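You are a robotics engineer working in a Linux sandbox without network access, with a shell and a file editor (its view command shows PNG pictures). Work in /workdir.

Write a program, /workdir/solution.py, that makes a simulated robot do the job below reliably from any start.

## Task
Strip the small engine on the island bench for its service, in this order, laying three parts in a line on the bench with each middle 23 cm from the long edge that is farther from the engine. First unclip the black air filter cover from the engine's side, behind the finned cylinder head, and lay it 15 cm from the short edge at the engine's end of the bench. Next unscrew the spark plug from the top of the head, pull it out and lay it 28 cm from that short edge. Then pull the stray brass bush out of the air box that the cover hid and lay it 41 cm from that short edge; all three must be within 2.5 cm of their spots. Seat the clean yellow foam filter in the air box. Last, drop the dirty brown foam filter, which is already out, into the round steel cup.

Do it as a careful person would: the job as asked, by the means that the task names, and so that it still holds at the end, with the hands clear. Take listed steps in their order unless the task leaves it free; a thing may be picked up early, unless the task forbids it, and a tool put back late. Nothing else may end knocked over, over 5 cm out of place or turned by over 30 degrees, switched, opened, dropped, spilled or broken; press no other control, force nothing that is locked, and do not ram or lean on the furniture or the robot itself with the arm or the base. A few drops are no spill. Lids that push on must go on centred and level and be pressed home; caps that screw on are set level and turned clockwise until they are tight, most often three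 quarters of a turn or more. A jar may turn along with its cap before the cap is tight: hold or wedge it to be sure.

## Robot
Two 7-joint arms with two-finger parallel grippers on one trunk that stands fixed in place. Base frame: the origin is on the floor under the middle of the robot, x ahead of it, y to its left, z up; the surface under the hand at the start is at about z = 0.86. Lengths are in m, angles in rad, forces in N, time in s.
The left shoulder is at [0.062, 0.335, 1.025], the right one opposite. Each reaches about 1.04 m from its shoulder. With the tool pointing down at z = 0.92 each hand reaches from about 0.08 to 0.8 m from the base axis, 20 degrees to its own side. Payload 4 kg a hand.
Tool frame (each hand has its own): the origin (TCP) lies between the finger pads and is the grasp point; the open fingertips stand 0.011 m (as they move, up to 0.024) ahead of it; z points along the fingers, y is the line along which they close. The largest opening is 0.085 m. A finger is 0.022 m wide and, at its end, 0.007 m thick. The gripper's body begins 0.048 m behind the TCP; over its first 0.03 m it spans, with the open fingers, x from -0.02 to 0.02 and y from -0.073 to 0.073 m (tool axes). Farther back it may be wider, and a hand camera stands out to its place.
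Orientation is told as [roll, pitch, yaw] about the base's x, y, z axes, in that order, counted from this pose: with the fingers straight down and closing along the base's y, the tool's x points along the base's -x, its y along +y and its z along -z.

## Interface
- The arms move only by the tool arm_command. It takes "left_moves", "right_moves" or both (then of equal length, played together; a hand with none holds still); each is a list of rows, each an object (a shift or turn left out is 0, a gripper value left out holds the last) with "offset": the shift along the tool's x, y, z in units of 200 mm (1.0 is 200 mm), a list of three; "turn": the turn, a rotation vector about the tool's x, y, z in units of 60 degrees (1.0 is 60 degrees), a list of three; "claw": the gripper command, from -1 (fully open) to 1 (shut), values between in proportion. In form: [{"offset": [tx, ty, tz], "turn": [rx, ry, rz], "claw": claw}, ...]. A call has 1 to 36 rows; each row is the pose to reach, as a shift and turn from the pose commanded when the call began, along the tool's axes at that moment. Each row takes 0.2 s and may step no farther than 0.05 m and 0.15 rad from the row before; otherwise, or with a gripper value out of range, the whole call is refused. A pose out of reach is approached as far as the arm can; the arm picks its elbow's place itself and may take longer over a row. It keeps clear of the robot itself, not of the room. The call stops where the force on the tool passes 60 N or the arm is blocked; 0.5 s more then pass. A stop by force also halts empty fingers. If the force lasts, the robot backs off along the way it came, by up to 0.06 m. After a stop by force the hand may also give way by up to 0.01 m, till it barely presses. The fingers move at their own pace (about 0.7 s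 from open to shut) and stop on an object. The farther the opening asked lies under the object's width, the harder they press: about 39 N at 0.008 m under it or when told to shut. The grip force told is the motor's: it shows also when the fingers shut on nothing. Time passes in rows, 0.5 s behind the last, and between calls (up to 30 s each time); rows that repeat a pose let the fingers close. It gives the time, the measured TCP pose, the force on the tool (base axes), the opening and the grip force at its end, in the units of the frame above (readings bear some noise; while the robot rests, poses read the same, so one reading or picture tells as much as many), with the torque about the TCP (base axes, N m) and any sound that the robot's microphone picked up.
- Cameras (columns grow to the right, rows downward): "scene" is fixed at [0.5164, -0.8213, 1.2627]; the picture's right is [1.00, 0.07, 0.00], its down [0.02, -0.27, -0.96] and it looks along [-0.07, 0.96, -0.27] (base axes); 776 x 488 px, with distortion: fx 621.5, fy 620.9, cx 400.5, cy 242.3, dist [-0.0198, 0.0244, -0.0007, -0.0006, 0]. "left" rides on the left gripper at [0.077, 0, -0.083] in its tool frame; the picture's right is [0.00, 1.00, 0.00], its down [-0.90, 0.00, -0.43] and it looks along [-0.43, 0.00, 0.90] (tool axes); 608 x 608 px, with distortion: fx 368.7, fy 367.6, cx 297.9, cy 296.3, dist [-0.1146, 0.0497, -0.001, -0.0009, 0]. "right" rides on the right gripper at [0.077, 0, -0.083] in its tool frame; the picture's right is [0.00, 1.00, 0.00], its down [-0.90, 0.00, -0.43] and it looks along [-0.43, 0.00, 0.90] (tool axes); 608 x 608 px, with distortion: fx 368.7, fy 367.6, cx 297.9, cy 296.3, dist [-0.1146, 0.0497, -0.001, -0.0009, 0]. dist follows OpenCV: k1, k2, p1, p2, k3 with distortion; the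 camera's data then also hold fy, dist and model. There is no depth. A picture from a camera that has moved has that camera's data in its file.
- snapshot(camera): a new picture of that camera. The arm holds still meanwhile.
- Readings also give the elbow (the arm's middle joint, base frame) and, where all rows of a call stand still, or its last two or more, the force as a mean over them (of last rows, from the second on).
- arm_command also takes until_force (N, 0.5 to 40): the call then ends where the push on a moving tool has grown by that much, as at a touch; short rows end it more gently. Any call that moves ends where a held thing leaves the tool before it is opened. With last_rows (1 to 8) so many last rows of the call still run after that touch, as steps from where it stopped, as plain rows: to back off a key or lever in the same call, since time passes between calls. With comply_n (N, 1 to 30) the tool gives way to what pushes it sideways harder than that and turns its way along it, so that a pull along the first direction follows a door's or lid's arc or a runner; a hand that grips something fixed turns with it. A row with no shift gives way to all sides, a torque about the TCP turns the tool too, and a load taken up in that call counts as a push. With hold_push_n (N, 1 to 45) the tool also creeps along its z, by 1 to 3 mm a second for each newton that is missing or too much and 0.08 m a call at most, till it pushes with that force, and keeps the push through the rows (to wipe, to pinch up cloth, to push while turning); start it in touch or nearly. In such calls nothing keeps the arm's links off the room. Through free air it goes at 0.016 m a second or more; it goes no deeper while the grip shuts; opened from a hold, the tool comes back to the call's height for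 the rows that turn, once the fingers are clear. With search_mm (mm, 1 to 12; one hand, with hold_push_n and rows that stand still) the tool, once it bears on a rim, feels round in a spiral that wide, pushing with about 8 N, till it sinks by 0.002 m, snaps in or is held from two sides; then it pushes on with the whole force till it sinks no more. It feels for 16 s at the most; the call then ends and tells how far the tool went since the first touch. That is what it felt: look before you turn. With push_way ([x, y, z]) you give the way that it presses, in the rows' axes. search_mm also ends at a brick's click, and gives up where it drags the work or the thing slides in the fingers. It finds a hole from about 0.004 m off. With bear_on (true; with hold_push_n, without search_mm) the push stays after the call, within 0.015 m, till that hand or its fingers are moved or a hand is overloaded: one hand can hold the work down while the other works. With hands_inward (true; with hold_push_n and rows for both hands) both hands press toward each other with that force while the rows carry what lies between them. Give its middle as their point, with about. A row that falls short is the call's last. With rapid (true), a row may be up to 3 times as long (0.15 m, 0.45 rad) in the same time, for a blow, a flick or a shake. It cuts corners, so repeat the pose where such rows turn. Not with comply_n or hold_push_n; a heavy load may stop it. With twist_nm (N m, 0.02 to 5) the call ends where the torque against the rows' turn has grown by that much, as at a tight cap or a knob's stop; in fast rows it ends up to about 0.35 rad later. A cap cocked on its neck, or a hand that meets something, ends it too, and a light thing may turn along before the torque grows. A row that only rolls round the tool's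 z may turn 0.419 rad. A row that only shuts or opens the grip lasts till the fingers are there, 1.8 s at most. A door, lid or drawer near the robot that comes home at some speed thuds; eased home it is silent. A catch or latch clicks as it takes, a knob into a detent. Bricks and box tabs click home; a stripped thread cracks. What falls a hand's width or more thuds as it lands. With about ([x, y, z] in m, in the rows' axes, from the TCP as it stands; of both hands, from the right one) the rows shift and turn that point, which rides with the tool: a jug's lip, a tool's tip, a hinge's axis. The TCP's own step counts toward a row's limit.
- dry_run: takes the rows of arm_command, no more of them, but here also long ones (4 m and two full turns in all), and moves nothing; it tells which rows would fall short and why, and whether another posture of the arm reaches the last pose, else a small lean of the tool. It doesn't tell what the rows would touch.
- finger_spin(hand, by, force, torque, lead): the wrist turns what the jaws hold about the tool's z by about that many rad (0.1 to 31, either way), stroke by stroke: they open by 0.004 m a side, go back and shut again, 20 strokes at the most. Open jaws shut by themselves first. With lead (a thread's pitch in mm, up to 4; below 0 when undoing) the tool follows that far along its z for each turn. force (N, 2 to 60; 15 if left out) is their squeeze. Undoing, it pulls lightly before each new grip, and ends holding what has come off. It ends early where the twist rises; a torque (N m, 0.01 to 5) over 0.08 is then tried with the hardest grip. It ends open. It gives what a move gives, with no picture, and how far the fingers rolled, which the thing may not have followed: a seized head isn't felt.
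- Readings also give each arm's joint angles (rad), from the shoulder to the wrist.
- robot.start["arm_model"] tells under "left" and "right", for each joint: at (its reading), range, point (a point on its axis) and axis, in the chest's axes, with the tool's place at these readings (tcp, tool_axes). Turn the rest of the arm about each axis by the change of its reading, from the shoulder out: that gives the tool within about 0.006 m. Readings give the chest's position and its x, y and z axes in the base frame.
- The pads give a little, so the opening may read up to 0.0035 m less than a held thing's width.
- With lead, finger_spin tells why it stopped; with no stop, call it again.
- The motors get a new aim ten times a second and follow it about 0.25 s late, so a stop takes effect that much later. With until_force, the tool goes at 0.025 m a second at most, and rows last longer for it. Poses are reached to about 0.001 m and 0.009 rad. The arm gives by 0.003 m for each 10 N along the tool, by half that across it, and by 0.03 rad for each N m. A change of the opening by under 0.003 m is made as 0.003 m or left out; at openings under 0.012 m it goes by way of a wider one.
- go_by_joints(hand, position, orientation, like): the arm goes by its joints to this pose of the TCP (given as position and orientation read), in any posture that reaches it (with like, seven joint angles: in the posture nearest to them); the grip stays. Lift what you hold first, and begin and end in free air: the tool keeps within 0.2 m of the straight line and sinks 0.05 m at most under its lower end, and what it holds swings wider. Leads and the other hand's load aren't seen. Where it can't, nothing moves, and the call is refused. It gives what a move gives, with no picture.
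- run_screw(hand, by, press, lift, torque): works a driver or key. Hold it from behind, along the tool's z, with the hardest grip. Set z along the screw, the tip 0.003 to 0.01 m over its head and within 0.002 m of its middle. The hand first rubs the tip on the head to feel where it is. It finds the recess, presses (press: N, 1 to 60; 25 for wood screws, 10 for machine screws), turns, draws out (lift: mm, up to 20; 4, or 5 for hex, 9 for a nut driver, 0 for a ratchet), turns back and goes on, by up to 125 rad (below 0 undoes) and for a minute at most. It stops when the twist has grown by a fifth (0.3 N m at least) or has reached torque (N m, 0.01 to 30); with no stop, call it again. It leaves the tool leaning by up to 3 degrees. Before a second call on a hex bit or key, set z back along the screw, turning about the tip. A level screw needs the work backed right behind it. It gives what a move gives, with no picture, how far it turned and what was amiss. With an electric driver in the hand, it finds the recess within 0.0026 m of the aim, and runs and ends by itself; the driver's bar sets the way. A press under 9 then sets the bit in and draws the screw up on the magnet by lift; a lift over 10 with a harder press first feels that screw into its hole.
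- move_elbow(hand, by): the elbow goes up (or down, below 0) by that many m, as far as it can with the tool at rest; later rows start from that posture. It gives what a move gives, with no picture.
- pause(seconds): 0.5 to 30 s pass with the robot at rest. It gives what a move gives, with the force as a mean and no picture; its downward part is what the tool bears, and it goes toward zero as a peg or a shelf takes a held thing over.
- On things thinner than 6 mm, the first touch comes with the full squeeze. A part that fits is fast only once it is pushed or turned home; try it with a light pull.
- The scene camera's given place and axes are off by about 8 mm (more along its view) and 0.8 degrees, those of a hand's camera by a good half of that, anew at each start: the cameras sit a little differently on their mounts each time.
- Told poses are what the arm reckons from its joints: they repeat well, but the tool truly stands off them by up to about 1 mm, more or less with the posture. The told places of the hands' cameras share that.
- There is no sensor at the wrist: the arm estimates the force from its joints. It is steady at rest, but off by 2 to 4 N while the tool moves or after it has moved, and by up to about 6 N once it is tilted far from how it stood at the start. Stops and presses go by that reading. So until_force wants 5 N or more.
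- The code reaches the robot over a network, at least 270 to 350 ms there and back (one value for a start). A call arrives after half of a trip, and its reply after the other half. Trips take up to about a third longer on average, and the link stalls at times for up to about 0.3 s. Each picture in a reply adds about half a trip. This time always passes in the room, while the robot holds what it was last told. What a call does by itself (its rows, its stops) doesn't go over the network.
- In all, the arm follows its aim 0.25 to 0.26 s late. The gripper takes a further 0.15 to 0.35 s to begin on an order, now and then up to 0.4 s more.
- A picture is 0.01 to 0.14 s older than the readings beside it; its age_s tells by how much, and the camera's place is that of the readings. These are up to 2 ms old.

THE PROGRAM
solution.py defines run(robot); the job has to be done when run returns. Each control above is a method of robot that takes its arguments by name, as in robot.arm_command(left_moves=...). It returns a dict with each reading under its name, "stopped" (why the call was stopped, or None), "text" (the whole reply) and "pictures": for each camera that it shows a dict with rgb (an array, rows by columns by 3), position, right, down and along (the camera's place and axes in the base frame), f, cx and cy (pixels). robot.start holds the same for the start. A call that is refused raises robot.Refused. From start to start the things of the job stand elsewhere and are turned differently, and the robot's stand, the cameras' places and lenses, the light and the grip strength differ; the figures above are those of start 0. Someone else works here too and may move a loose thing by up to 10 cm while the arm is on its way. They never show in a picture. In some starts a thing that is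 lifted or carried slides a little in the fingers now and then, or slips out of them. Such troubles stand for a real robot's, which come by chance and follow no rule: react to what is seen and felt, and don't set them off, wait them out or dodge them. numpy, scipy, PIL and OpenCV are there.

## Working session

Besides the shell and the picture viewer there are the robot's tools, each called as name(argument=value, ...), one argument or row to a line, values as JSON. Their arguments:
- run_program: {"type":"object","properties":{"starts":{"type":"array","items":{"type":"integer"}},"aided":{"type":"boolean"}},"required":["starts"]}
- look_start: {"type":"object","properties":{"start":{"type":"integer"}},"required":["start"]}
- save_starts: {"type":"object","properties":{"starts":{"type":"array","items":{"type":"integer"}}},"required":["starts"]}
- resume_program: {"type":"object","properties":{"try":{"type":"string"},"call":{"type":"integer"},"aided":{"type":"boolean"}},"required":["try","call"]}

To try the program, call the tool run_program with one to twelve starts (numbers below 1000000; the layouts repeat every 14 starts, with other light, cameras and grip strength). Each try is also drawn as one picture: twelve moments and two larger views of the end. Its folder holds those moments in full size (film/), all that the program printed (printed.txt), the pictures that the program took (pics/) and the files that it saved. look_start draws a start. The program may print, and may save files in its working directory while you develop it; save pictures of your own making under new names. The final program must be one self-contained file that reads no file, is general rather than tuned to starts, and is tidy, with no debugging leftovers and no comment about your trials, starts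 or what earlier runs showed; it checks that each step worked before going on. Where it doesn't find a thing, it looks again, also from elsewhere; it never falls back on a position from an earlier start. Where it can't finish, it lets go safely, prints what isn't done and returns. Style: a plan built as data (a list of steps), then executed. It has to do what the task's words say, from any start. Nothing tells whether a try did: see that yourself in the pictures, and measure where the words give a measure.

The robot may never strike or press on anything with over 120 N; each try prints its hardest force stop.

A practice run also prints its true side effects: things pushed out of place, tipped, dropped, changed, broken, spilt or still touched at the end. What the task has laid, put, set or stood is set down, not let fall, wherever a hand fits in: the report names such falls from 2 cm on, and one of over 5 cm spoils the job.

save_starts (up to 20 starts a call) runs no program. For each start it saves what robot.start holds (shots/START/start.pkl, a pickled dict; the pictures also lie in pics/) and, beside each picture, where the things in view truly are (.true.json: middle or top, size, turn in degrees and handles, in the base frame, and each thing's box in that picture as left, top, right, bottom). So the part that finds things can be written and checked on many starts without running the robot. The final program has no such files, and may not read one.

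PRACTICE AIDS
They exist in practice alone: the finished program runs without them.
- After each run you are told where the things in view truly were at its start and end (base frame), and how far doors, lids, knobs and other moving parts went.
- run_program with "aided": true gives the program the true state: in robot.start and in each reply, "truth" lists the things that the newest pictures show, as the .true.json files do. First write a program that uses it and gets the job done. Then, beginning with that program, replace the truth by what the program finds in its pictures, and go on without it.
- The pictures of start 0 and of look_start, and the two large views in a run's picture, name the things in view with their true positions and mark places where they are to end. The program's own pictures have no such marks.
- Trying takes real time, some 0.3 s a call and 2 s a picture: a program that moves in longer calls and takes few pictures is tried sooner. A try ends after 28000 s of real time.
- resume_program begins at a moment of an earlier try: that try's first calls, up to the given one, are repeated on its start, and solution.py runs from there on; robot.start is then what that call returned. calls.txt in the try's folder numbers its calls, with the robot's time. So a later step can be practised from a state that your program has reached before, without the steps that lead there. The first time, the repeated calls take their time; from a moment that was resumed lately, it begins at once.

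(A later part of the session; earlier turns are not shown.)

run_program(
  starts=[228,229,230,231,232,233,234],
  aided=false,
)

```text
start 228: the program ran to its end; ended at 340 s after 161 calls; force stops 0; side effects: none; picture: runs/043_start228/film.png
truly, at the start (base frame, m): air filter cover middle [0.53, 0.355, 1.036], turned 0.0 degrees; island bench top top [1.0, 0.12, 0.86], turned 0.0 degrees; sooty spark plug middle [0.42, 0.32, 1.067], turned 0.0 degrees; new foam air filter middle [0.32, 0.1, 0.872]; engine air box top [0.53, 0.355, 0.989], turned 0.0 degrees; dirty foam air filter middle [0.72, -0.15, 0.872]; steel parts cup middle [0.437, -0.22, 0.885], turned 146.0 degrees; front left head bolt middle [0.376, 0.276, 1.051], turned to 150.0 degrees (shut 0.0, open 240.0); front right head bolt middle [0.464, 0.276, 1.051], turned to 150.0 degrees (shut 0.0, open 240.0); back left head bolt middle [0.376, 0.364, 1.051], turned to 240.0 degrees (shut 0.0, open 240.0); back right head bolt middle [0.464, 0.364, 1.051], turned to 240.0 degrees (shut 0.0, open 240.0); oil filler cap middle [0.508, 0.265, 0.991], turned 0.0 degrees; engine flywheel middle [0.328, 0.32, 0.937], turned to 0.0 degrees (shut 0.0, open 360.0); nut bin middle [0.24, 0.22, 0.88], turned -180.0 degrees; hex nut middle [0.24, 0.189, 0.868], turned -140.0 degrees; hex nut middle [0.24, 0.222, 0.868], turned -160.0 degrees
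truly, at the end (base frame, m): air filter cover middle [0.35, -0.05, 0.876], turned -1.0 degrees; sooty spark plug middle [0.477, -0.047, 0.87], turned 171.0 degrees; bronze bush middle [0.611, -0.05, 0.866], turned 142.0 degrees; new foam air filter middle [0.529, 0.356, 1.001]; engine air box top [0.53, 0.355, 0.989], turned 0.0 degrees; dirty foam air filter middle [0.437, -0.221, 0.875]; steel parts cup middle [0.437, -0.22, 0.885], turned 146.0 degrees; back left head bolt middle [0.376, 0.364, 1.051], turned to 240.0 degrees (shut 0.0, open 240.0); back right head bolt middle [0.464, 0.364, 1.051], turned to 240.0 degrees (shut 0.0, open 240.0); front left head bolt middle [0.376, 0.276, 1.051], turned to 150.0 degrees (shut 0.0, open 240.0); front right head bolt middle [0.464, 0.276, 1.051], turned to 150.0 degrees (shut 0.0, open 240.0); engine flywheel middle [0.328, 0.32, 0.937], turned to 0.0 degrees (shut 0.0, open 360.0); oil filler cap middle [0.508, 0.265, 0.991], turned 0.0 degrees; hex nut middle [0.24, 0.255, 0.868], turned -180.0 degrees; nut bin middle [0.24, 0.22, 0.88], turned -180.0 degrees
truly, parts that move: front left head bolt turns from 0 (shut) to 240 (open) degrees: 150 at the start, 150 to 150 on the way, 150 at the end; front right head bolt turns from 0 (shut) to 240 (open) degrees: 150 at the start, 150 to 150 on the way, 150 at the end; back left head bolt turns from 0 (shut) to 240 (open) degrees: 240 at the start, 240 to 240 on the way, 240 at the end; back right head bolt turns from 0 (shut) to 240 (open) degrees: 240 at the start, 240 to 240 on the way, 240 at the end; engine flywheel turns from 0 (shut) to 360 (open) degrees: 0 at the start, 0 to 0 on the way, 0 at the end; front left wheel nut turns from 0 (shut) to 240 (open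) degrees: 150 at the start, 150 to 150 on the way, 150 at the end; back left wheel nut turns from 0 (shut) to 240 (open) degrees: 240 at the start, 240 to 240 on the way, 240 at the end; front right wheel nut turns from 0 (shut) to 240 (open) degrees: 240 at the start, 240 to 240 on the way, 240 at the end
The job is done.

start 229: the program ran to its end; ended at 367 s after 182 calls; force stops 0; side effects: none; picture: runs/043_start229/film.png
truly, at the start (base frame, m): air filter cover middle [0.63, 0.355, 1.036], turned 0.0 degrees; island bench top top [1.1, 0.12, 0.86], turned 0.0 degrees; sooty spark plug middle [0.52, 0.32, 1.067], turned 0.0 degrees; new foam air filter middle [0.42, 0.1, 0.872]; engine air box top [0.63, 0.355, 0.989], turned 0.0 degrees; dirty foam air filter middle [0.82, -0.15, 0.872]; steel parts cup middle [0.447, -0.206, 0.885], turned -162.0 degrees; back left head bolt middle [0.476, 0.364, 1.051], turned to 240.0 degrees (shut 0.0, open 240.0); front left head bolt middle [0.476, 0.276, 1.051], turned to 150.0 degrees (shut 0.0, open 240.0); front right head bolt middle [0.564, 0.276, 1.051], turned to 150.0 degrees (shut 0.0, open 240.0); back right head bolt middle [0.564, 0.364, 1.051], turned to 240.0 degrees (shut 0.0, open 240.0)
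truly, at the end (base frame, m): air filter cover middle [0.449, -0.05, 0.876], turned 1.0 degrees; island bench top top [1.1, 0.12, 0.86], turned 0.0 degrees; sooty spark plug middle [0.574, -0.048, 0.87], turned 177.0 degrees; bronze bush middle [0.71, -0.05, 0.866], turned 147.0 degrees; new foam air filter middle [0.634, 0.354, 1.001]; engine air box top [0.63, 0.355, 0.989], turned 0.0 degrees; dirty foam air filter middle [0.446, -0.206, 0.875]; steel parts cup middle [0.447, -0.206, 0.885], turned -162.0 degrees; back left head bolt middle [0.476, 0.364, 1.051], turned to 240.0 degrees (shut 0.0, open 240.0); front left head bolt middle [0.476, 0.276, 1.051], turned to 150.0 degrees (shut 0.0, open 240.0); back right head bolt middle [0.564, 0.364, 1.051], turned to 240.0 degrees (shut 0.0, open 240.0); engine flywheel middle [0.428, 0.32, 0.937], turned to 0.0 degrees (shut 0.0, open 360.0); front right head bolt middle [0.564, 0.276, 1.051], turned to 150.0 degrees (shut 0.0, open 240.0); oil filler cap middle [0.608, 0.265, 0.991], turned 0.0 degrees; nut bin middle [0.34, 0.22, 0.88], turned 180.0 degrees
truly, parts that move: back left head bolt turns from 0 (shut) to 240 (open) degrees: 240 at the start, 240 to 240 on the way, 240 at the end; front left head bolt turns from 0 (shut) to 240 (open) degrees: 150 at the start, 150 to 150 on the way, 150 at the end; front right head bolt turns from 0 (shut) to 240 (open) degrees: 150 at the start, 150 to 150 on the way, 150 at the end; back right head bolt turns from 0 (shut) to 240 (open) degrees: 240 at the start, 240 to 240 on the way, 240 at the end; engine flywheel turns from 0 (shut) to 360 (open) degrees: 0 at the start, 0 to 0 on the way, 0 at the end; front left wheel nut turns from 0 (shut) to 240 (open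) degrees: 150 at the start, 150 to 150 on the way, 150 at the end; back left wheel nut turns from 0 (shut) to 240 (open) degrees: 240 at the start, 240 to 240 on the way, 240 at the end; grease gun lever turns from 0 (shut) to 14 (open) degrees: -0 at the start, -0 to -0 on the way, -0 at the end
unclip the air filter cover and lay it on its spot: the air filter cover slipped out of the fingers
unclip the air filter cover and lay it on its spot: the air filter cover slipped out of the fingers
The job is done.

start 230: the program ran to its end; ended at 337 s after 164 calls; force stops 0; side effects: none; picture: runs/043_start230/film.png
truly, at the start (base frame, m): air filter cover middle [0.53, 0.305, 1.036], turned 0.0 degrees; island bench top top [1.0, 0.07, 0.86], turned 0.0 degrees; sooty spark plug middle [0.42, 0.27, 1.067], turned 0.0 degrees; new foam air filter middle [0.32, 0.05, 0.872]; engine air box top [0.53, 0.305, 0.989], turned 0.0 degrees; dirty foam air filter middle [0.72, -0.2, 0.872]; steel parts cup middle [0.571, -0.218, 0.885], turned 96.0 degrees; back left head bolt middle [0.376, 0.314, 1.051], turned to 240.0 degrees (shut 0.0, open 240.0); back right head bolt middle [0.464, 0.314, 1.051], turned to 240.0 degrees (shut 0.0, open 240.0); front left head bolt middle [0.376, 0.226, 1.051], turned to 150.0 degrees (shut 0.0, open 240.0); front right head bolt middle [0.464, 0.226, 1.051], turned to 150.0 degrees (shut 0.0, open 240.0); oil filler cap middle [0.508, 0.215, 0.991], turned 0.0 degrees
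truly, at the end (base frame, m): air filter cover middle [0.352, -0.102, 0.876], turned 0.0 degrees; sooty spark plug middle [0.475, -0.099, 0.87], turned 167.0 degrees; bronze bush middle [0.611, -0.102, 0.866], turned 145.0 degrees; new foam air filter middle [0.532, 0.304, 1.001]; engine air box top [0.53, 0.305, 0.989], turned 0.0 degrees; dirty foam air filter middle [0.568, -0.219, 0.875]; steel parts cup middle [0.571, -0.218, 0.885], turned 96.0 degrees; back left head bolt middle [0.376, 0.314, 1.051], turned to 240.0 degrees (shut 0.0, open 240.0); back right head bolt middle [0.464, 0.314, 1.051], turned to 240.0 degrees (shut 0.0, open 240.0); front left head bolt middle [0.376, 0.226, 1.051], turned to 150.0 degrees (shut 0.0, open 240.0); front right head bolt middle [0.464, 0.226, 1.051], turned to 150.0 degrees (shut 0.0, open 240.0); engine flywheel middle [0.328, 0.27, 0.937], turned to 0.0 degrees (shut 0.0, open 360.0); oil filler cap middle [0.508, 0.215, 0.991], turned 0.0 degrees; hex nut middle [0.24, 0.205, 0.868], turned 180.0 degrees
truly, parts that move: back left head bolt turns from 0 (shut) to 240 (open) degrees: 240 at the start, 240 to 240 on the way, 240 at the end; back right head bolt turns from 0 (shut) to 240 (open) degrees: 240 at the start, 240 to 240 on the way, 240 at the end; front left head bolt turns from 0 (shut) to 240 (open) degrees: 150 at the start, 150 to 150 on the way, 150 at the end; front right head bolt turns from 0 (shut) to 240 (open) degrees: 150 at the start, 150 to 150 on the way, 150 at the end; engine flywheel turns from 0 (shut) to 360 (open) degrees: 0 at the start, 0 to 0 on the way, 0 at the end; front left wheel nut turns from 0 (shut) to 240 (open) degrees: 150 at the start, 150 to 150 on the way, 150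 at the end; back left wheel nut turns from 0 (shut) to 240 (open) degrees: 240 at the start, 240 to 240 on the way, 240 at the end; front right wheel nut turns from 0 (shut) to 240 (open) degrees: 240 at the start, 240 to 240 on the way, 240 at the end
The job is done.

start 231: the program ran to its end; ended at 333 s after 161 calls; force stops 0; side effects: none; picture: runs/043_start231/film.png
truly, at the start (base frame, m): air filter cover middle [0.53, 0.355, 1.036], turned 0.0 degrees; island bench top top [1.0, 0.12, 0.86], turned 0.0 degrees; sooty spark plug middle [0.42, 0.32, 1.067], turned 0.0 degrees; new foam air filter middle [0.32, 0.1, 0.872]; engine air box top [0.53, 0.355, 0.989], turned 0.0 degrees; dirty foam air filter middle [0.72, -0.15, 0.872]; steel parts cup middle [0.537, -0.198, 0.885], turned -5.0 degrees; front left head bolt middle [0.376, 0.276, 1.051], turned to 150.0 degrees (shut 0.0, open 240.0); back left head bolt middle [0.376, 0.364, 1.051], turned to 240.0 degrees (shut 0.0, open 240.0); front right head bolt middle [0.464, 0.276, 1.051], turned to 150.0 degrees (shut 0.0, open 240.0); back right head bolt middle [0.464, 0.364, 1.051], turned to 240.0 degrees (shut 0.0, open 240.0); engine flywheel middle [0.328, 0.32, 0.937], turned to 0.0 degrees (shut 0.0, open 360.0); oil filler cap middle [0.508, 0.265, 0.991], turned 0.0 degrees; nut bin middle [0.24, 0.22, 0.88], turned 180.0 degrees; hex nut middle [0.24, 0.222, 0.868], turned -160.0 degrees; hex nut middle [0.24, 0.189, 0.868], turned -140.0 degrees
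truly, at the end (base frame, m): air filter cover middle [0.351, -0.051, 0.876], turned 0.0 degrees; sooty spark plug middle [0.474, -0.047, 0.87], turned 170.0 degrees; bronze bush middle [0.611, -0.051, 0.866], turned 142.0 degrees; new foam air filter middle [0.533, 0.356, 1.001]; engine air box top [0.53, 0.355, 0.989], turned 0.0 degrees; dirty foam air filter middle [0.538, -0.195, 0.875]; steel parts cup middle [0.537, -0.198, 0.885], turned -5.0 degrees; back left head bolt middle [0.376, 0.364, 1.051], turned to 240.0 degrees (shut 0.0, open 240.0); back right head bolt middle [0.464, 0.364, 1.051], turned to 240.0 degrees (shut 0.0, open 240.0); front left head bolt middle [0.376, 0.276, 1.051], turned to 150.0 degrees (shut 0.0, open 240.0); front right head bolt middle [0.464, 0.276, 1.051], turned to 150.0 degrees (shut 0.0, open 240.0); engine flywheel middle [0.328, 0.32, 0.937], turned to 0.0 degrees (shut 0.0, open 360.0); oil filler cap middle [0.508, 0.265, 0.991], turned 0.0 degrees; hex nut middle [0.24, 0.255, 0.868], turned 180.0 degrees; nut bin middle [0.24, 0.22, 0.88], turned 180.0 degrees
truly, parts that move: front left head bolt turns from 0 (shut) to 240 (open) degrees: 150 at the start, 150 to 150 on the way, 150 at the end; back left head bolt turns from 0 (shut) to 240 (open) degrees: 240 at the start, 240 to 240 on the way, 240 at the end; front right head bolt turns from 0 (shut) to 240 (open) degrees: 150 at the start, 150 to 150 on the way, 150 at the end; back right head bolt turns from 0 (shut) to 240 (open) degrees: 240 at the start, 240 to 240 on the way, 240 at the end; engine flywheel turns from 0 (shut) to 360 (open) degrees: 0 at the start, 0 to 0 on the way, 0 at the end; front left wheel nut turns from 0 (shut) to 240 (open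) degrees: 150 at the start, 150 to 150 on the way, 150 at the end; back left wheel nut turns from 0 (shut) to 240 (open) degrees: 240 at the start, 240 to 240 on the way, 240 at the end; front right wheel nut turns from 0 (shut) to 240 (open) degrees: 240 at the start, 240 to 240 on the way, 240 at the end
The job is done.

start 232: the program ran to its end; ended at 340 s after 162 calls; force stops 0; side effects: none; picture: runs/043_start232/film.png
truly, at the start (base frame, m): air filter cover middle [0.53, 0.305, 1.036], turned 0.0 degrees; island bench top top [1.0, 0.07, 0.86], turned 0.0 degrees; sooty spark plug middle [0.42, 0.27, 1.067], turned 0.0 degrees; new foam air filter middle [0.32, 0.05, 0.872]; engine air box top [0.53, 0.305, 0.989], turned 0.0 degrees; dirty foam air filter middle [0.72, -0.2, 0.872]; steel parts cup middle [0.396, -0.255, 0.885], turned 103.0 degrees; front left head bolt middle [0.376, 0.226, 1.051], turned to 150.0 degrees (shut 0.0, open 240.0); front right head bolt middle [0.464, 0.226, 1.051], turned to 150.0 degrees (shut 0.0, open 240.0); back left head bolt middle [0.376, 0.314, 1.051], turned to 240.0 degrees (shut 0.0, open 240.0); back right head bolt middle [0.464, 0.314, 1.051], turned to 240.0 degrees (shut 0.0, open 240.0); oil filler cap middle [0.508, 0.215, 0.991], turned 0.0 degrees; engine flywheel middle [0.328, 0.27, 0.937], turned to 0.0 degrees (shut 0.0, open 360.0); nut bin middle [0.24, 0.17, 0.88], turned -180.0 degrees; hex nut middle [0.24, 0.172, 0.868], turned -160.0 degrees; hex nut middle [0.24, 0.139, 0.868], turned -140.0 degrees
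truly, at the end (base frame, m): air filter cover middle [0.35, -0.1, 0.876], turned 0.0 degrees; sooty spark plug middle [0.476, -0.097, 0.87], turned 167.0 degrees; bronze bush middle [0.61, -0.1, 0.866], turned 145.0 degrees; new foam air filter middle [0.526, 0.306, 1.001]; engine air box top [0.53, 0.305, 0.989], turned 0.0 degrees; dirty foam air filter middle [0.397, -0.256, 0.875]; steel parts cup middle [0.396, -0.255, 0.885], turned 103.0 degrees; back left head bolt middle [0.376, 0.314, 1.051], turned to 240.0 degrees (shut 0.0, open 240.0); back right head bolt middle [0.464, 0.314, 1.051], turned to 240.0 degrees (shut 0.0, open 240.0); front left head bolt middle [0.376, 0.226, 1.051], turned to 150.0 degrees (shut 0.0, open 240.0); front right head bolt middle [0.464, 0.226, 1.051], turned to 150.0 degrees (shut 0.0, open 240.0); engine flywheel middle [0.328, 0.27, 0.937], turned to 0.0 degrees (shut 0.0, open 360.0); oil filler cap middle [0.508, 0.215, 0.991], turned 0.0 degrees; hex nut middle [0.24, 0.205, 0.868], turned -180.0 degrees
truly, parts that move: front left head bolt turns from 0 (shut) to 240 (open) degrees: 150 at the start, 150 to 150 on the way, 150 at the end; front right head bolt turns from 0 (shut) to 240 (open) degrees: 150 at the start, 150 to 150 on the way, 150 at the end; back left head bolt turns from 0 (shut) to 240 (open) degrees: 240 at the start, 240 to 240 on the way, 240 at the end; back right head bolt turns from 0 (shut) to 240 (open) degrees: 240 at the start, 240 to 240 on the way, 240 at the end; engine flywheel turns from 0 (shut) to 360 (open) degrees: 0 at the start, 0 to 0 on the way, 0 at the end; front left wheel nut turns from 0 (shut) to 240 (open) degrees: 150 at the start, 150 to 150 on the way, 150 at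 the end; back left wheel nut turns from 0 (shut) to 240 (open) degrees: 240 at the start, 240 to 240 on the way, 240 at the end; front right wheel nut turns from 0 (shut) to 240 (open) degrees: 240 at the start, 240 to 240 on the way, 240 at the end
The job is done.

start 233: the program ran to its end; ended at 349 s after 172 calls; force stops 0; side effects: none; picture: runs/043_start233/film.png
truly, at the start (base frame, m): air filter cover middle [0.58, 0.405, 1.036], turned 0.0 degrees; island bench top top [1.05, 0.17, 0.86], turned 0.0 degrees; sooty spark plug middle [0.47, 0.37, 1.067], turned 0.0 degrees; new foam air filter middle [0.37, 0.15, 0.872]; engine air box top [0.58, 0.405, 0.989], turned 0.0 degrees; dirty foam air filter middle [0.77, -0.1, 0.872]; steel parts cup middle [0.619, -0.176, 0.885], turned -81.0 degrees; back left head bolt middle [0.426, 0.414, 1.051], turned to 240.0 degrees (shut 0.0, open 240.0); back right head bolt middle [0.514, 0.414, 1.051], turned to 240.0 degrees (shut 0.0, open 240.0); front left head bolt middle [0.426, 0.326, 1.051], turned to 150.0 degrees (shut 0.0, open 240.0); engine flywheel middle [0.378, 0.37, 0.937], turned to 0.0 degrees (shut 0.0, open 360.0); front right head bolt middle [0.514, 0.326, 1.051], turned to 150.0 degrees (shut 0.0, open 240.0)
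truly, at the end (base frame, m): air filter cover middle [0.402, 0.0, 0.876], turned 0.0 degrees; sooty spark plug middle [0.533, 0.002, 0.87], turned -3.0 degrees; bronze bush middle [0.66, 0.002, 0.866], turned 165.0 degrees; new foam air filter middle [0.583, 0.405, 1.001]; engine air box top [0.58, 0.405, 0.989], turned 0.0 degrees; dirty foam air filter middle [0.618, -0.173, 0.875]; steel parts cup middle [0.619, -0.176, 0.885], turned -81.0 degrees; back left head bolt middle [0.426, 0.414, 1.051], turned to 240.0 degrees (shut 0.0, open 240.0); front left head bolt middle [0.426, 0.326, 1.051], turned to 150.0 degrees (shut 0.0, open 240.0); back right head bolt middle [0.514, 0.414, 1.051], turned to 240.0 degrees (shut 0.0, open 240.0); front right head bolt middle [0.514, 0.326, 1.051], turned to 150.0 degrees (shut 0.0, open 240.0); engine flywheel middle [0.378, 0.37, 0.937], turned to 0.0 degrees (shut 0.0, open 360.0); oil filler cap middle [0.558, 0.315, 0.991], turned 0.0 degrees; hex nut middle [0.29, 0.305, 0.868], turned 180.0 degrees; nut bin middle [0.29, 0.27, 0.88], turned 180.0 degrees; hex nut middle [0.29, 0.272, 0.868], turned -160.0 degrees
truly, parts that move: back left head bolt turns from 0 (shut) to 240 (open) degrees: 240 at the start, 240 to 240 on the way, 240 at the end; back right head bolt turns from 0 (shut) to 240 (open) degrees: 240 at the start, 240 to 240 on the way, 240 at the end; front left head bolt turns from 0 (shut) to 240 (open) degrees: 150 at the start, 150 to 150 on the way, 150 at the end; engine flywheel turns from 0 (shut) to 360 (open) degrees: 0 at the start, 0 to 0 on the way, 0 at the end; front right head bolt turns from 0 (shut) to 240 (open) degrees: 150 at the start, 150 to 150 on the way, 150 at the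 end; front left wheel nut turns from 0 (shut) to 240 (open) degrees: 150 at the start, 150 to 150 on the way, 150 at the end; back left wheel nut turns from 0 (shut) to 240 (open) degrees: 240 at the start, 240 to 240 on the way, 240 at the end; front right wheel nut turns from 0 (shut) to 240 (open) degrees: 240 at the start, 240 to 240 on the way, 240 at the end
pull out the brass bush and lay it on its spot: the brass bush slipped out of the fingers
The job is done.

start 234: the program ran to its end; ended at 315 s after 161 calls; force stops 0; side effects: none; picture: runs/043_start234/film.png
truly, at the start (base frame, m): air filter cover middle [0.53, 0.355, 1.036], turned 0.0 degrees; island bench top top [1.0, 0.12, 0.86], turned 0.0 degrees; sooty spark plug middle [0.42, 0.32, 1.067], turned 0.0 degrees; new foam air filter middle [0.32, 0.1, 0.872]; engine air box top [0.53, 0.355, 0.989], turned 0.0 degrees; dirty foam air filter middle [0.72, -0.15, 0.872]; steel parts cup middle [0.335, -0.174, 0.885], turned -124.0 degrees; back left head bolt middle [0.376, 0.364, 1.051], turned to 240.0 degrees (shut 0.0, open 240.0); back right head bolt middle [0.464, 0.364, 1.051], turned to 240.0 degrees (shut 0.0, open 240.0); front left head bolt middle [0.376, 0.276, 1.051], turned to 150.0 degrees (shut 0.0, open 240.0); front right head bolt middle [0.464, 0.276, 1.051], turned to 150.0 degrees (shut 0.0, open 240.0); engine flywheel middle [0.328, 0.32, 0.937], turned to 0.0 degrees (shut 0.0, open 360.0)
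truly, at the end (base frame, m): air filter cover middle [0.351, -0.049, 0.876], turned 0.0 degrees; sooty spark plug middle [0.475, -0.045, 0.87], turned 171.0 degrees; bronze bush middle [0.611, -0.05, 0.866], turned 143.0 degrees; new foam air filter middle [0.529, 0.354, 1.001]; engine air box top [0.53, 0.355, 0.989], turned 0.0 degrees; dirty foam air filter middle [0.332, -0.174, 0.875]; steel parts cup middle [0.335, -0.174, 0.885], turned -124.0 degrees; back left head bolt middle [0.376, 0.364, 1.051], turned to 240.0 degrees (shut 0.0, open 240.0); back right head bolt middle [0.464, 0.364, 1.051], turned to 240.0 degrees (shut 0.0, open 240.0); front left head bolt middle [0.376, 0.276, 1.051], turned to 150.0 degrees (shut 0.0, open 240.0); front right head bolt middle [0.464, 0.276, 1.051], turned to 150.0 degrees (shut 0.0, open 240.0); engine flywheel middle [0.328, 0.32, 0.937], turned to 0.0 degrees (shut 0.0, open 360.0); oil filler cap middle [0.508, 0.265, 0.991], turned 0.0 degrees; nut bin middle [0.24, 0.22, 0.88], turned -180.0 degrees
truly, parts that move: back left head bolt turns from 0 (shut) to 240 (open) degrees: 240 at the start, 240 to 240 on the way, 240 at the end; back right head bolt turns from 0 (shut) to 240 (open) degrees: 240 at the start, 240 to 240 on the way, 240 at the end; front left head bolt turns from 0 (shut) to 240 (open) degrees: 150 at the start, 150 to 150 on the way, 150 at the end; front right head bolt turns from 0 (shut) to 240 (open) degrees: 150 at the start, 150 to 150 on the way, 150 at the end; engine flywheel turns from 0 (shut) to 360 (open) degrees: 0 at the start, 0 to 0 on the way, 0 at the end; front left wheel nut turns from 0 (shut) to 240 (open) degrees: 150 at the start, 150 to 150 on the way, 150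 at the end; back left wheel nut turns from 0 (shut) to 240 (open) degrees: 240 at the start, 240 to 240 on the way, 240 at the end; front right wheel nut turns from 0 (shut) to 240 (open) degrees: 240 at the start, 240 to 240 on the way, 240 at the end
The job is done.
```

run_program(
  starts=[235,236,237,238,239,240,241],
  aided=false,
)

```text
start 235: the program ran to its end; ended at 329 s after 162 calls; force stops 0; side effects: none; picture: runs/044_start235/film.png
truly, at the start (base frame, m): air filter cover middle [0.58, 0.355, 1.036], turned 0.0 degrees; island bench top top [1.05, 0.12, 0.86], turned 0.0 degrees; sooty spark plug middle [0.47, 0.32, 1.067], turned 0.0 degrees; new foam air filter middle [0.37, 0.1, 0.872]; engine air box top [0.58, 0.355, 0.989], turned 0.0 degrees; dirty foam air filter middle [0.77, -0.15, 0.872]; steel parts cup middle [0.337, -0.17, 0.885], turned -11.0 degrees; back left head bolt middle [0.426, 0.364, 1.051], turned to 240.0 degrees (shut 0.0, open 240.0); front left head bolt middle [0.426, 0.276, 1.051], turned to 150.0 degrees (shut 0.0, open 240.0); back right head bolt middle [0.514, 0.364, 1.051], turned to 240.0 degrees (shut 0.0, open 240.0); front right head bolt middle [0.514, 0.276, 1.051], turned to 150.0 degrees (shut 0.0, open 240.0); engine flywheel middle [0.378, 0.32, 0.937], turned to 0.0 degrees (shut 0.0, open 360.0)
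truly, at the end (base frame, m): air filter cover middle [0.399, -0.049, 0.876], turned 0.0 degrees; sooty spark plug middle [0.526, -0.044, 0.87], turned 175.0 degrees; bronze bush middle [0.662, -0.048, 0.866], turned 145.0 degrees; new foam air filter middle [0.577, 0.356, 1.001]; engine air box top [0.58, 0.355, 0.989], turned 0.0 degrees; dirty foam air filter middle [0.336, -0.17, 0.875]; steel parts cup middle [0.337, -0.17, 0.885], turned -11.0 degrees; back left head bolt middle [0.426, 0.364, 1.051], turned to 240.0 degrees (shut 0.0, open 240.0); back right head bolt middle [0.514, 0.364, 1.051], turned to 240.0 degrees (shut 0.0, open 240.0); front left head bolt middle [0.426, 0.276, 1.051], turned to 150.0 degrees (shut 0.0, open 240.0); front right head bolt middle [0.514, 0.276, 1.051], turned to 150.0 degrees (shut 0.0, open 240.0); engine flywheel middle [0.378, 0.32, 0.937], turned to 0.0 degrees (shut 0.0, open 360.0); oil filler cap middle [0.558, 0.265, 0.991], turned 0.0 degrees; nut bin middle [0.29, 0.22, 0.88], turned 180.0 degrees
truly, parts that move: back left head bolt turns from 0 (shut) to 240 (open) degrees: 240 at the start, 240 to 240 on the way, 240 at the end; front left head bolt turns from 0 (shut) to 240 (open) degrees: 150 at the start, 150 to 150 on the way, 150 at the end; back right head bolt turns from 0 (shut) to 240 (open) degrees: 240 at the start, 240 to 240 on the way, 240 at the end; front right head bolt turns from 0 (shut) to 240 (open) degrees: 150 at the start, 150 to 150 on the way, 150 at the end; engine flywheel turns from 0 (shut) to 360 (open) degrees: 0 at the start, 0 to 0 on the way, 0 at the end; front left wheel nut turns from 0 (shut) to 240 (open) degrees: 150 at the start, 150 to 150 on the way, 150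 at the end; back left wheel nut turns from 0 (shut) to 240 (open) degrees: 240 at the start, 240 to 240 on the way, 240 at the end; front right wheel nut turns from 0 (shut) to 240 (open) degrees: 240 at the start, 240 to 240 on the way, 240 at the end
The job is done.

start 236: the program ran to its end; ended at 341 s after 172 calls; force stops 0; side effects: none; picture: runs/044_start236/film.png
truly, at the start (base frame, m): air filter cover middle [0.53, 0.305, 1.036], turned 0.0 degrees; island bench top top [1.0, 0.07, 0.86], turned 0.0 degrees; sooty spark plug middle [0.42, 0.27, 1.067], turned 0.0 degrees; new foam air filter middle [0.32, 0.05, 0.872]; engine air box top [0.53, 0.305, 0.989], turned 0.0 degrees; dirty foam air filter middle [0.72, -0.2, 0.872]; steel parts cup middle [0.464, -0.265, 0.885], turned 167.0 degrees; front left head bolt middle [0.376, 0.226, 1.051], turned to 150.0 degrees (shut 0.0, open 240.0); front right head bolt middle [0.464, 0.226, 1.051], turned to 150.0 degrees (shut 0.0, open 240.0); back left head bolt middle [0.376, 0.314, 1.051], turned to 240.0 degrees (shut 0.0, open 240.0); back right head bolt middle [0.464, 0.314, 1.051], turned to 240.0 degrees (shut 0.0, open 240.0); oil filler cap middle [0.508, 0.215, 0.991], turned 0.0 degrees; engine flywheel middle [0.328, 0.27, 0.937], turned to 0.0 degrees (shut 0.0, open 360.0); nut bin middle [0.24, 0.17, 0.88], turned 180.0 degrees; hex nut middle [0.24, 0.172, 0.868], turned -160.0 degrees; hex nut middle [0.24, 0.139, 0.868], turned -140.0 degrees
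truly, at the end (base frame, m): air filter cover middle [0.351, -0.099, 0.876], turned 0.0 degrees; sooty spark plug middle [0.486, -0.098, 0.87], turned -14.0 degrees; bronze bush middle [0.61, -0.098, 0.866], turned 153.0 degrees; new foam air filter middle [0.531, 0.305, 1.001]; engine air box top [0.53, 0.305, 0.989], turned 0.0 degrees; dirty foam air filter middle [0.464, -0.266, 0.875]; steel parts cup middle [0.464, -0.265, 0.885], turned 167.0 degrees; back left head bolt middle [0.376, 0.314, 1.051], turned to 240.0 degrees (shut 0.0, open 240.0); back right head bolt middle [0.464, 0.314, 1.051], turned to 240.0 degrees (shut 0.0, open 240.0); front left head bolt middle [0.376, 0.226, 1.051], turned to 150.0 degrees (shut 0.0, open 240.0); front right head bolt middle [0.464, 0.226, 1.051], turned to 150.0 degrees (shut 0.0, open 240.0); engine flywheel middle [0.328, 0.27, 0.937], turned to 0.0 degrees (shut 0.0, open 360.0); oil filler cap middle [0.508, 0.215, 0.991], turned 0.0 degrees
truly, parts that move: front left head bolt turns from 0 (shut) to 240 (open) degrees: 150 at the start, 150 to 150 on the way, 150 at the end; front right head bolt turns from 0 (shut) to 240 (open) degrees: 150 at the start, 150 to 150 on the way, 150 at the end; back left head bolt turns from 0 (shut) to 240 (open) degrees: 240 at the start, 240 to 240 on the way, 240 at the end; back right head bolt turns from 0 (shut) to 240 (open) degrees: 240 at the start, 240 to 240 on the way, 240 at the end; engine flywheel turns from 0 (shut) to 360 (open) degrees: 0 at the start, 0 to 0 on the way, 0 at the end; front left wheel nut turns from 0 (shut) to 240 (open) degrees: 150 at the start, 150 to 150 on the way, 150 at the end; back left wheel nut turns from 0 (shut) to 240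 (open) degrees: 240 at the start, 240 to 240 on the way, 240 at the end; front right wheel nut turns from 0 (shut) to 240 (open) degrees: 240 at the start, 240 to 240 on the way, 240 at the end
pull out the brass bush and lay it on its spot: the brass bush slipped out of the fingers
The job is done.

start 237: the program ran to its end; ended at 323 s after 161 calls; force stops 0; side effects: none; picture: runs/044_start237/film.png
truly, at the start (base frame, m): air filter cover middle [0.53, 0.355, 1.036], turned 0.0 degrees; island bench top top [1.0, 0.12, 0.86], turned 0.0 degrees; sooty spark plug middle [0.42, 0.32, 1.067], turned 0.0 degrees; new foam air filter middle [0.32, 0.1, 0.872]; engine air box top [0.53, 0.355, 0.989], turned 0.0 degrees; dirty foam air filter middle [0.72, -0.15, 0.872]; steel parts cup middle [0.554, -0.183, 0.885], turned 132.0 degrees; front left head bolt middle [0.376, 0.276, 1.051], turned to 150.0 degrees (shut 0.0, open 240.0); back left head bolt middle [0.376, 0.364, 1.051], turned to 240.0 degrees (shut 0.0, open 240.0); front right head bolt middle [0.464, 0.276, 1.051], turned to 150.0 degrees (shut 0.0, open 240.0); back right head bolt middle [0.464, 0.364, 1.051], turned to 240.0 degrees (shut 0.0, open 240.0); engine flywheel middle [0.328, 0.32, 0.937], turned to 0.0 degrees (shut 0.0, open 360.0); oil filler cap middle [0.508, 0.265, 0.991], turned 0.0 degrees; nut bin middle [0.24, 0.22, 0.88], turned -180.0 degrees; hex nut middle [0.24, 0.222, 0.868], turned -160.0 degrees; hex nut middle [0.24, 0.189, 0.868], turned -140.0 degrees
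truly, at the end (base frame, m): air filter cover middle [0.352, -0.052, 0.876], turned 0.0 degrees; sooty spark plug middle [0.476, -0.05, 0.87], turned 170.0 degrees; bronze bush middle [0.611, -0.054, 0.866], turned 142.0 degrees; new foam air filter middle [0.531, 0.356, 1.001]; engine air box top [0.53, 0.355, 0.989], turned 0.0 degrees; dirty foam air filter middle [0.555, -0.181, 0.875]; steel parts cup middle [0.554, -0.183, 0.885], turned 132.0 degrees; back left head bolt middle [0.376, 0.364, 1.051], turned to 240.0 degrees (shut 0.0, open 240.0); back right head bolt middle [0.464, 0.364, 1.051], turned to 240.0 degrees (shut 0.0, open 240.0); front left head bolt middle [0.376, 0.276, 1.051], turned to 150.0 degrees (shut 0.0, open 240.0); front right head bolt middle [0.464, 0.276, 1.051], turned to 150.0 degrees (shut 0.0, open 240.0); engine flywheel middle [0.328, 0.32, 0.937], turned to 0.0 degrees (shut 0.0, open 360.0); oil filler cap middle [0.508, 0.265, 0.991], turned 0.0 degrees; nut bin middle [0.24, 0.22, 0.88], turned -180.0 degrees
truly, parts that move: front left head bolt turns from 0 (shut) to 240 (open) degrees: 150 at the start, 150 to 150 on the way, 150 at the end; back left head bolt turns from 0 (shut) to 240 (open) degrees: 240 at the start, 240 to 240 on the way, 240 at the end; front right head bolt turns from 0 (shut) to 240 (open) degrees: 150 at the start, 150 to 150 on the way, 150 at the end; back right head bolt turns from 0 (shut) to 240 (open) degrees: 240 at the start, 240 to 240 on the way, 240 at the end; engine flywheel turns from 0 (shut) to 360 (open) degrees: 0 at the start, 0 to 0 on the way, 0 at the end; front left wheel nut turns from 0 (shut) to 240 (open) degrees: 150 at the start, 150 to 150 on the way, 150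 at the end; back left wheel nut turns from 0 (shut) to 240 (open) degrees: 240 at the start, 240 to 240 on the way, 240 at the end; front right wheel nut turns from 0 (shut) to 240 (open) degrees: 240 at the start, 240 to 240 on the way, 240 at the end
The job is done.

start 238: the program ran to its end; ended at 335 s after 166 calls; force stops 0; side effects: none; picture: runs/044_start238/film.png
truly, at the start (base frame, m): air filter cover middle [0.58, 0.305, 1.036], turned 0.0 degrees; island bench top top [1.05, 0.07, 0.86], turned 0.0 degrees; sooty spark plug middle [0.47, 0.27, 1.067], turned 0.0 degrees; new foam air filter middle [0.37, 0.05, 0.872]; engine air box top [0.58, 0.305, 0.989], turned 0.0 degrees; dirty foam air filter middle [0.77, -0.2, 0.872]; steel parts cup middle [0.659, -0.194, 0.885], turned -143.0 degrees; back left head bolt middle [0.426, 0.314, 1.051], turned to 240.0 degrees (shut 0.0, open 240.0); front left head bolt middle [0.426, 0.226, 1.051], turned to 150.0 degrees (shut 0.0, open 240.0); back right head bolt middle [0.514, 0.314, 1.051], turned to 240.0 degrees (shut 0.0, open 240.0); front right head bolt middle [0.514, 0.226, 1.051], turned to 150.0 degrees (shut 0.0, open 240.0)
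truly, at the end (base frame, m): air filter cover middle [0.401, -0.101, 0.876], turned 0.0 degrees; sooty spark plug middle [0.524, -0.098, 0.87], turned 171.0 degrees; new foam air filter middle [0.583, 0.306, 1.001]; engine air box top [0.58, 0.305, 0.989], turned 0.0 degrees; dirty foam air filter middle [0.658, -0.195, 0.875]; steel parts cup middle [0.659, -0.194, 0.885], turned -143.0 degrees; back left head bolt middle [0.426, 0.314, 1.051], turned to 240.0 degrees (shut 0.0, open 240.0); back right head bolt middle [0.514, 0.314, 1.051], turned to 240.0 degrees (shut 0.0, open 240.0); front left head bolt middle [0.426, 0.226, 1.051], turned to 150.0 degrees (shut 0.0, open 240.0); front right head bolt middle [0.514, 0.226, 1.051], turned to 150.0 degrees (shut 0.0, open 240.0); engine flywheel middle [0.378, 0.27, 0.937], turned to 0.0 degrees (shut 0.0, open 360.0); oil filler cap middle [0.558, 0.215, 0.991], turned 0.0 degrees; hex nut middle [0.29, 0.205, 0.868], turned 180.0 degrees; nut bin middle [0.29, 0.17, 0.88], turned 180.0 degrees
truly, parts that move: back left head bolt turns from 0 (shut) to 240 (open) degrees: 240 at the start, 240 to 240 on the way, 240 at the end; front left head bolt turns from 0 (shut) to 240 (open) degrees: 150 at the start, 150 to 150 on the way, 150 at the end; back right head bolt turns from 0 (shut) to 240 (open) degrees: 240 at the start, 240 to 240 on the way, 240 at the end; front right head bolt turns from 0 (shut) to 240 (open) degrees: 150 at the start, 150 to 150 on the way, 150 at the end; engine flywheel turns from 0 (shut) to 360 (open) degrees: 0 at the start, 0 to 0 on the way, 0 at the end; front left wheel nut turns from 0 (shut) to 240 (open) degrees: 150 at the start, 150 to 150 on the way, 150 at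 the end; back left wheel nut turns from 0 (shut) to 240 (open) degrees: 240 at the start, 240 to 240 on the way, 240 at the end; front right wheel nut turns from 0 (shut) to 240 (open) degrees: 240 at the start, 240 to 240 on the way, 240 at the end
The job is done.

start 239: the program ran to its end; ended at 328 s after 162 calls; force stops 0; side effects: none; picture: runs/044_start239/film.png
truly, at the start (base frame, m): air filter cover middle [0.58, 0.405, 1.036], turned 0.0 degrees; island bench top top [1.05, 0.17, 0.86], turned 0.0 degrees; sooty spark plug middle [0.47, 0.37, 1.067], turned 0.0 degrees; new foam air filter middle [0.37, 0.15, 0.872]; engine air box top [0.58, 0.405, 0.989], turned 0.0 degrees; dirty foam air filter middle [0.77, -0.1, 0.872]; steel parts cup middle [0.659, -0.179, 0.885], turned 74.0 degrees; back left head bolt middle [0.426, 0.414, 1.051], turned to 240.0 degrees (shut 0.0, open 240.0); back right head bolt middle [0.514, 0.414, 1.051], turned to 240.0 degrees (shut 0.0, open 240.0); front left head bolt middle [0.426, 0.326, 1.051], turned to 150.0 degrees (shut 0.0, open 240.0); engine flywheel middle [0.378, 0.37, 0.937], turned to 0.0 degrees (shut 0.0, open 360.0); front right head bolt middle [0.514, 0.326, 1.051], turned to 150.0 degrees (shut 0.0, open 240.0)
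truly, at the end (base frame, m): air filter cover middle [0.401, 0.0, 0.876], turned 0.0 degrees; sooty spark plug middle [0.523, 0.004, 0.87], turned 177.0 degrees; bronze bush middle [0.66, 0.001, 0.866], turned 144.0 degrees; new foam air filter middle [0.582, 0.404, 1.001]; engine air box top [0.58, 0.405, 0.989], turned 0.0 degrees; dirty foam air filter middle [0.661, -0.181, 0.875]; steel parts cup middle [0.659, -0.179, 0.885], turned 74.0 degrees; back left head bolt middle [0.426, 0.414, 1.051], turned to 240.0 degrees (shut 0.0, open 240.0); front left head bolt middle [0.426, 0.326, 1.051], turned to 150.0 degrees (shut 0.0, open 240.0); back right head bolt middle [0.514, 0.414, 1.051], turned to 240.0 degrees (shut 0.0, open 240.0); front right head bolt middle [0.514, 0.326, 1.051], turned to 150.0 degrees (shut 0.0, open 240.0); engine flywheel middle [0.378, 0.37, 0.937], turned to 0.0 degrees (shut 0.0, open 360.0); oil filler cap middle [0.558, 0.315, 0.991], turned 0.0 degrees; hex nut middle [0.29, 0.305, 0.868], turned 180.0 degrees; nut bin middle [0.29, 0.27, 0.88], turned 180.0 degrees; hex nut middle [0.29, 0.272, 0.868], turned -160.0 degrees
truly, parts that move: back left head bolt turns from 0 (shut) to 240 (open) degrees: 240 at the start, 240 to 240 on the way, 240 at the end; back right head bolt turns from 0 (shut) to 240 (open) degrees: 240 at the start, 240 to 240 on the way, 240 at the end; front left head bolt turns from 0 (shut) to 240 (open) degrees: 150 at the start, 150 to 150 on the way, 150 at the end; engine flywheel turns from 0 (shut) to 360 (open) degrees: 0 at the start, 0 to 0 on the way, 0 at the end; front right head bolt turns from 0 (shut) to 240 (open) degrees: 150 at the start, 150 to 150 on the way, 150 at the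 end; front left wheel nut turns from 0 (shut) to 240 (open) degrees: 150 at the start, 150 to 150 on the way, 150 at the end; back left wheel nut turns from 0 (shut) to 240 (open) degrees: 240 at the start, 240 to 240 on the way, 240 at the end; front right wheel nut turns from 0 (shut) to 240 (open) degrees: 240 at the start, 240 to 240 on the way, 240 at the end
The job is done.

start 240: the program ran to its end; ended at 336 s after 161 calls; force stops 0; side effects: none; picture: runs/044_start240/film.png
truly, at the start (base frame, m): air filter cover middle [0.63, 0.355, 1.036], turned 0.0 degrees; island bench top top [1.1, 0.12, 0.86], turned 0.0 degrees; sooty spark plug middle [0.52, 0.32, 1.067], turned 0.0 degrees; new foam air filter middle [0.42, 0.1, 0.872]; engine air box top [0.63, 0.355, 0.989], turned 0.0 degrees; dirty foam air filter middle [0.82, -0.15, 0.872]; steel parts cup middle [0.44, -0.175, 0.885], turned 78.0 degrees; back left head bolt middle [0.476, 0.364, 1.051], turned to 240.0 degrees (shut 0.0, open 240.0); front left head bolt middle [0.476, 0.276, 1.051], turned to 150.0 degrees (shut 0.0, open 240.0); front right head bolt middle [0.564, 0.276, 1.051], turned to 150.0 degrees (shut 0.0, open 240.0); back right head bolt middle [0.564, 0.364, 1.051], turned to 240.0 degrees (shut 0.0, open 240.0)
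truly, at the end (base frame, m): air filter cover middle [0.453, -0.052, 0.876], turned 0.0 degrees; sooty spark plug middle [0.577, -0.049, 0.87], turned 177.0 degrees; bronze bush middle [0.712, -0.051, 0.866], turned 147.0 degrees; new foam air filter middle [0.632, 0.355, 1.001]; engine air box top [0.63, 0.355, 0.989], turned 0.0 degrees; dirty foam air filter middle [0.441, -0.175, 0.875]; steel parts cup middle [0.44, -0.175, 0.885], turned 78.0 degrees; back left head bolt middle [0.476, 0.364, 1.051], turned to 240.0 degrees (shut 0.0, open 240.0); front left head bolt middle [0.476, 0.276, 1.051], turned to 150.0 degrees (shut 0.0, open 240.0); back right head bolt middle [0.564, 0.364, 1.051], turned to 240.0 degrees (shut 0.0, open 240.0); engine flywheel middle [0.428, 0.32, 0.937], turned to 0.0 degrees (shut 0.0, open 360.0); front right head bolt middle [0.564, 0.276, 1.051], turned to 150.0 degrees (shut 0.0, open 240.0); oil filler cap middle [0.608, 0.265, 0.991], turned 0.0 degrees; nut bin middle [0.34, 0.22, 0.88], turned 180.0 degrees
truly, parts that move: back left head bolt turns from 0 (shut) to 240 (open) degrees: 240 at the start, 240 to 240 on the way, 240 at the end; front left head bolt turns from 0 (shut) to 240 (open) degrees: 150 at the start, 150 to 150 on the way, 150 at the end; front right head bolt turns from 0 (shut) to 240 (open) degrees: 150 at the start, 150 to 150 on the way, 150 at the end; back right head bolt turns from 0 (shut) to 240 (open) degrees: 240 at the start, 240 to 240 on the way, 240 at the end; engine flywheel turns from 0 (shut) to 360 (open) degrees: 0 at the start, 0 to 0 on the way, 0 at the end; front left wheel nut turns from 0 (shut) to 240 (open) degrees: 150 at the start, 150 to 150 on the way, 150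 at the end; back left wheel nut turns from 0 (shut) to 240 (open) degrees: 240 at the start, 240 to 240 on the way, 240 at the end; front right wheel nut turns from 0 (shut) to 240 (open) degrees: 240 at the start, 240 to 240 on the way, 240 at the end
The job is done.

start 241: the program ran to its end; ended at 337 s after 162 calls; force stops 0; side effects: none; picture: runs/044_start241/film.png
truly, at the start (base frame, m): air filter cover middle [0.53, 0.305, 1.036], turned 0.0 degrees; island bench top top [1.0, 0.07, 0.86], turned 0.0 degrees; sooty spark plug middle [0.42, 0.27, 1.067], turned 0.0 degrees; new foam air filter middle [0.32, 0.05, 0.872]; engine air box top [0.53, 0.305, 0.989], turned 0.0 degrees; dirty foam air filter middle [0.72, -0.2, 0.872]; steel parts cup middle [0.378, -0.23, 0.885], turned -115.0 degrees; front left head bolt middle [0.376, 0.226, 1.051], turned to 150.0 degrees (shut 0.0, open 240.0); front right head bolt middle [0.464, 0.226, 1.051], turned to 150.0 degrees (shut 0.0, open 240.0); back left head bolt middle [0.376, 0.314, 1.051], turned to 240.0 degrees (shut 0.0, open 240.0); back right head bolt middle [0.464, 0.314, 1.051], turned to 240.0 degrees (shut 0.0, open 240.0); oil filler cap middle [0.508, 0.215, 0.991], turned 0.0 degrees; engine flywheel middle [0.328, 0.27, 0.937], turned to 0.0 degrees (shut 0.0, open 360.0); nut bin middle [0.24, 0.17, 0.88], turned 180.0 degrees; hex nut middle [0.24, 0.172, 0.868], turned -160.0 degrees; hex nut middle [0.24, 0.139, 0.868], turned -140.0 degrees
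truly, at the end (base frame, m): air filter cover middle [0.35, -0.098, 0.876], turned 0.0 degrees; sooty spark plug middle [0.474, -0.094, 0.87], turned 165.0 degrees; bronze bush middle [0.61, -0.097, 0.866], turned 145.0 degrees; new foam air filter middle [0.527, 0.305, 1.001]; engine air box top [0.53, 0.305, 0.989], turned 0.0 degrees; dirty foam air filter middle [0.378, -0.23, 0.875]; steel parts cup middle [0.378, -0.23, 0.885], turned -115.0 degrees; back left head bolt middle [0.376, 0.314, 1.051], turned to 240.0 degrees (shut 0.0, open 240.0); back right head bolt middle [0.464, 0.314, 1.051], turned to 240.0 degrees (shut 0.0, open 240.0); front left head bolt middle [0.376, 0.226, 1.051], turned to 150.0 degrees (shut 0.0, open 240.0); front right head bolt middle [0.464, 0.226, 1.051], turned to 150.0 degrees (shut 0.0, open 240.0); engine flywheel middle [0.328, 0.27, 0.937], turned to 0.0 degrees (shut 0.0, open 360.0); oil filler cap middle [0.508, 0.215, 0.991], turned 0.0 degrees; hex nut middle [0.24, 0.205, 0.868], turned 180.0 degrees
truly, parts that move: front left head bolt turns from 0 (shut) to 240 (open) degrees: 150 at the start, 150 to 150 on the way, 150 at the end; front right head bolt turns from 0 (shut) to 240 (open) degrees: 150 at the start, 150 to 150 on the way, 150 at the end; back left head bolt turns from 0 (shut) to 240 (open) degrees: 240 at the start, 240 to 240 on the way, 240 at the end; back right head bolt turns from 0 (shut) to 240 (open) degrees: 240 at the start, 240 to 240 on the way, 240 at the end; engine flywheel turns from 0 (shut) to 360 (open) degrees: 0 at the start, 0 to 0 on the way, 0 at the end; front left wheel nut turns from 0 (shut) to 240 (open) degrees: 150 at the start, 150 to 150 on the way, 150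 at the end; back left wheel nut turns from 0 (shut) to 240 (open) degrees: 240 at the start, 240 to 240 on the way, 240 at the end; front right wheel nut turns from 0 (shut) to 240 (open) degrees: 240 at the start, 240 to 240 on the way, 240 at the end
The job is done.
```

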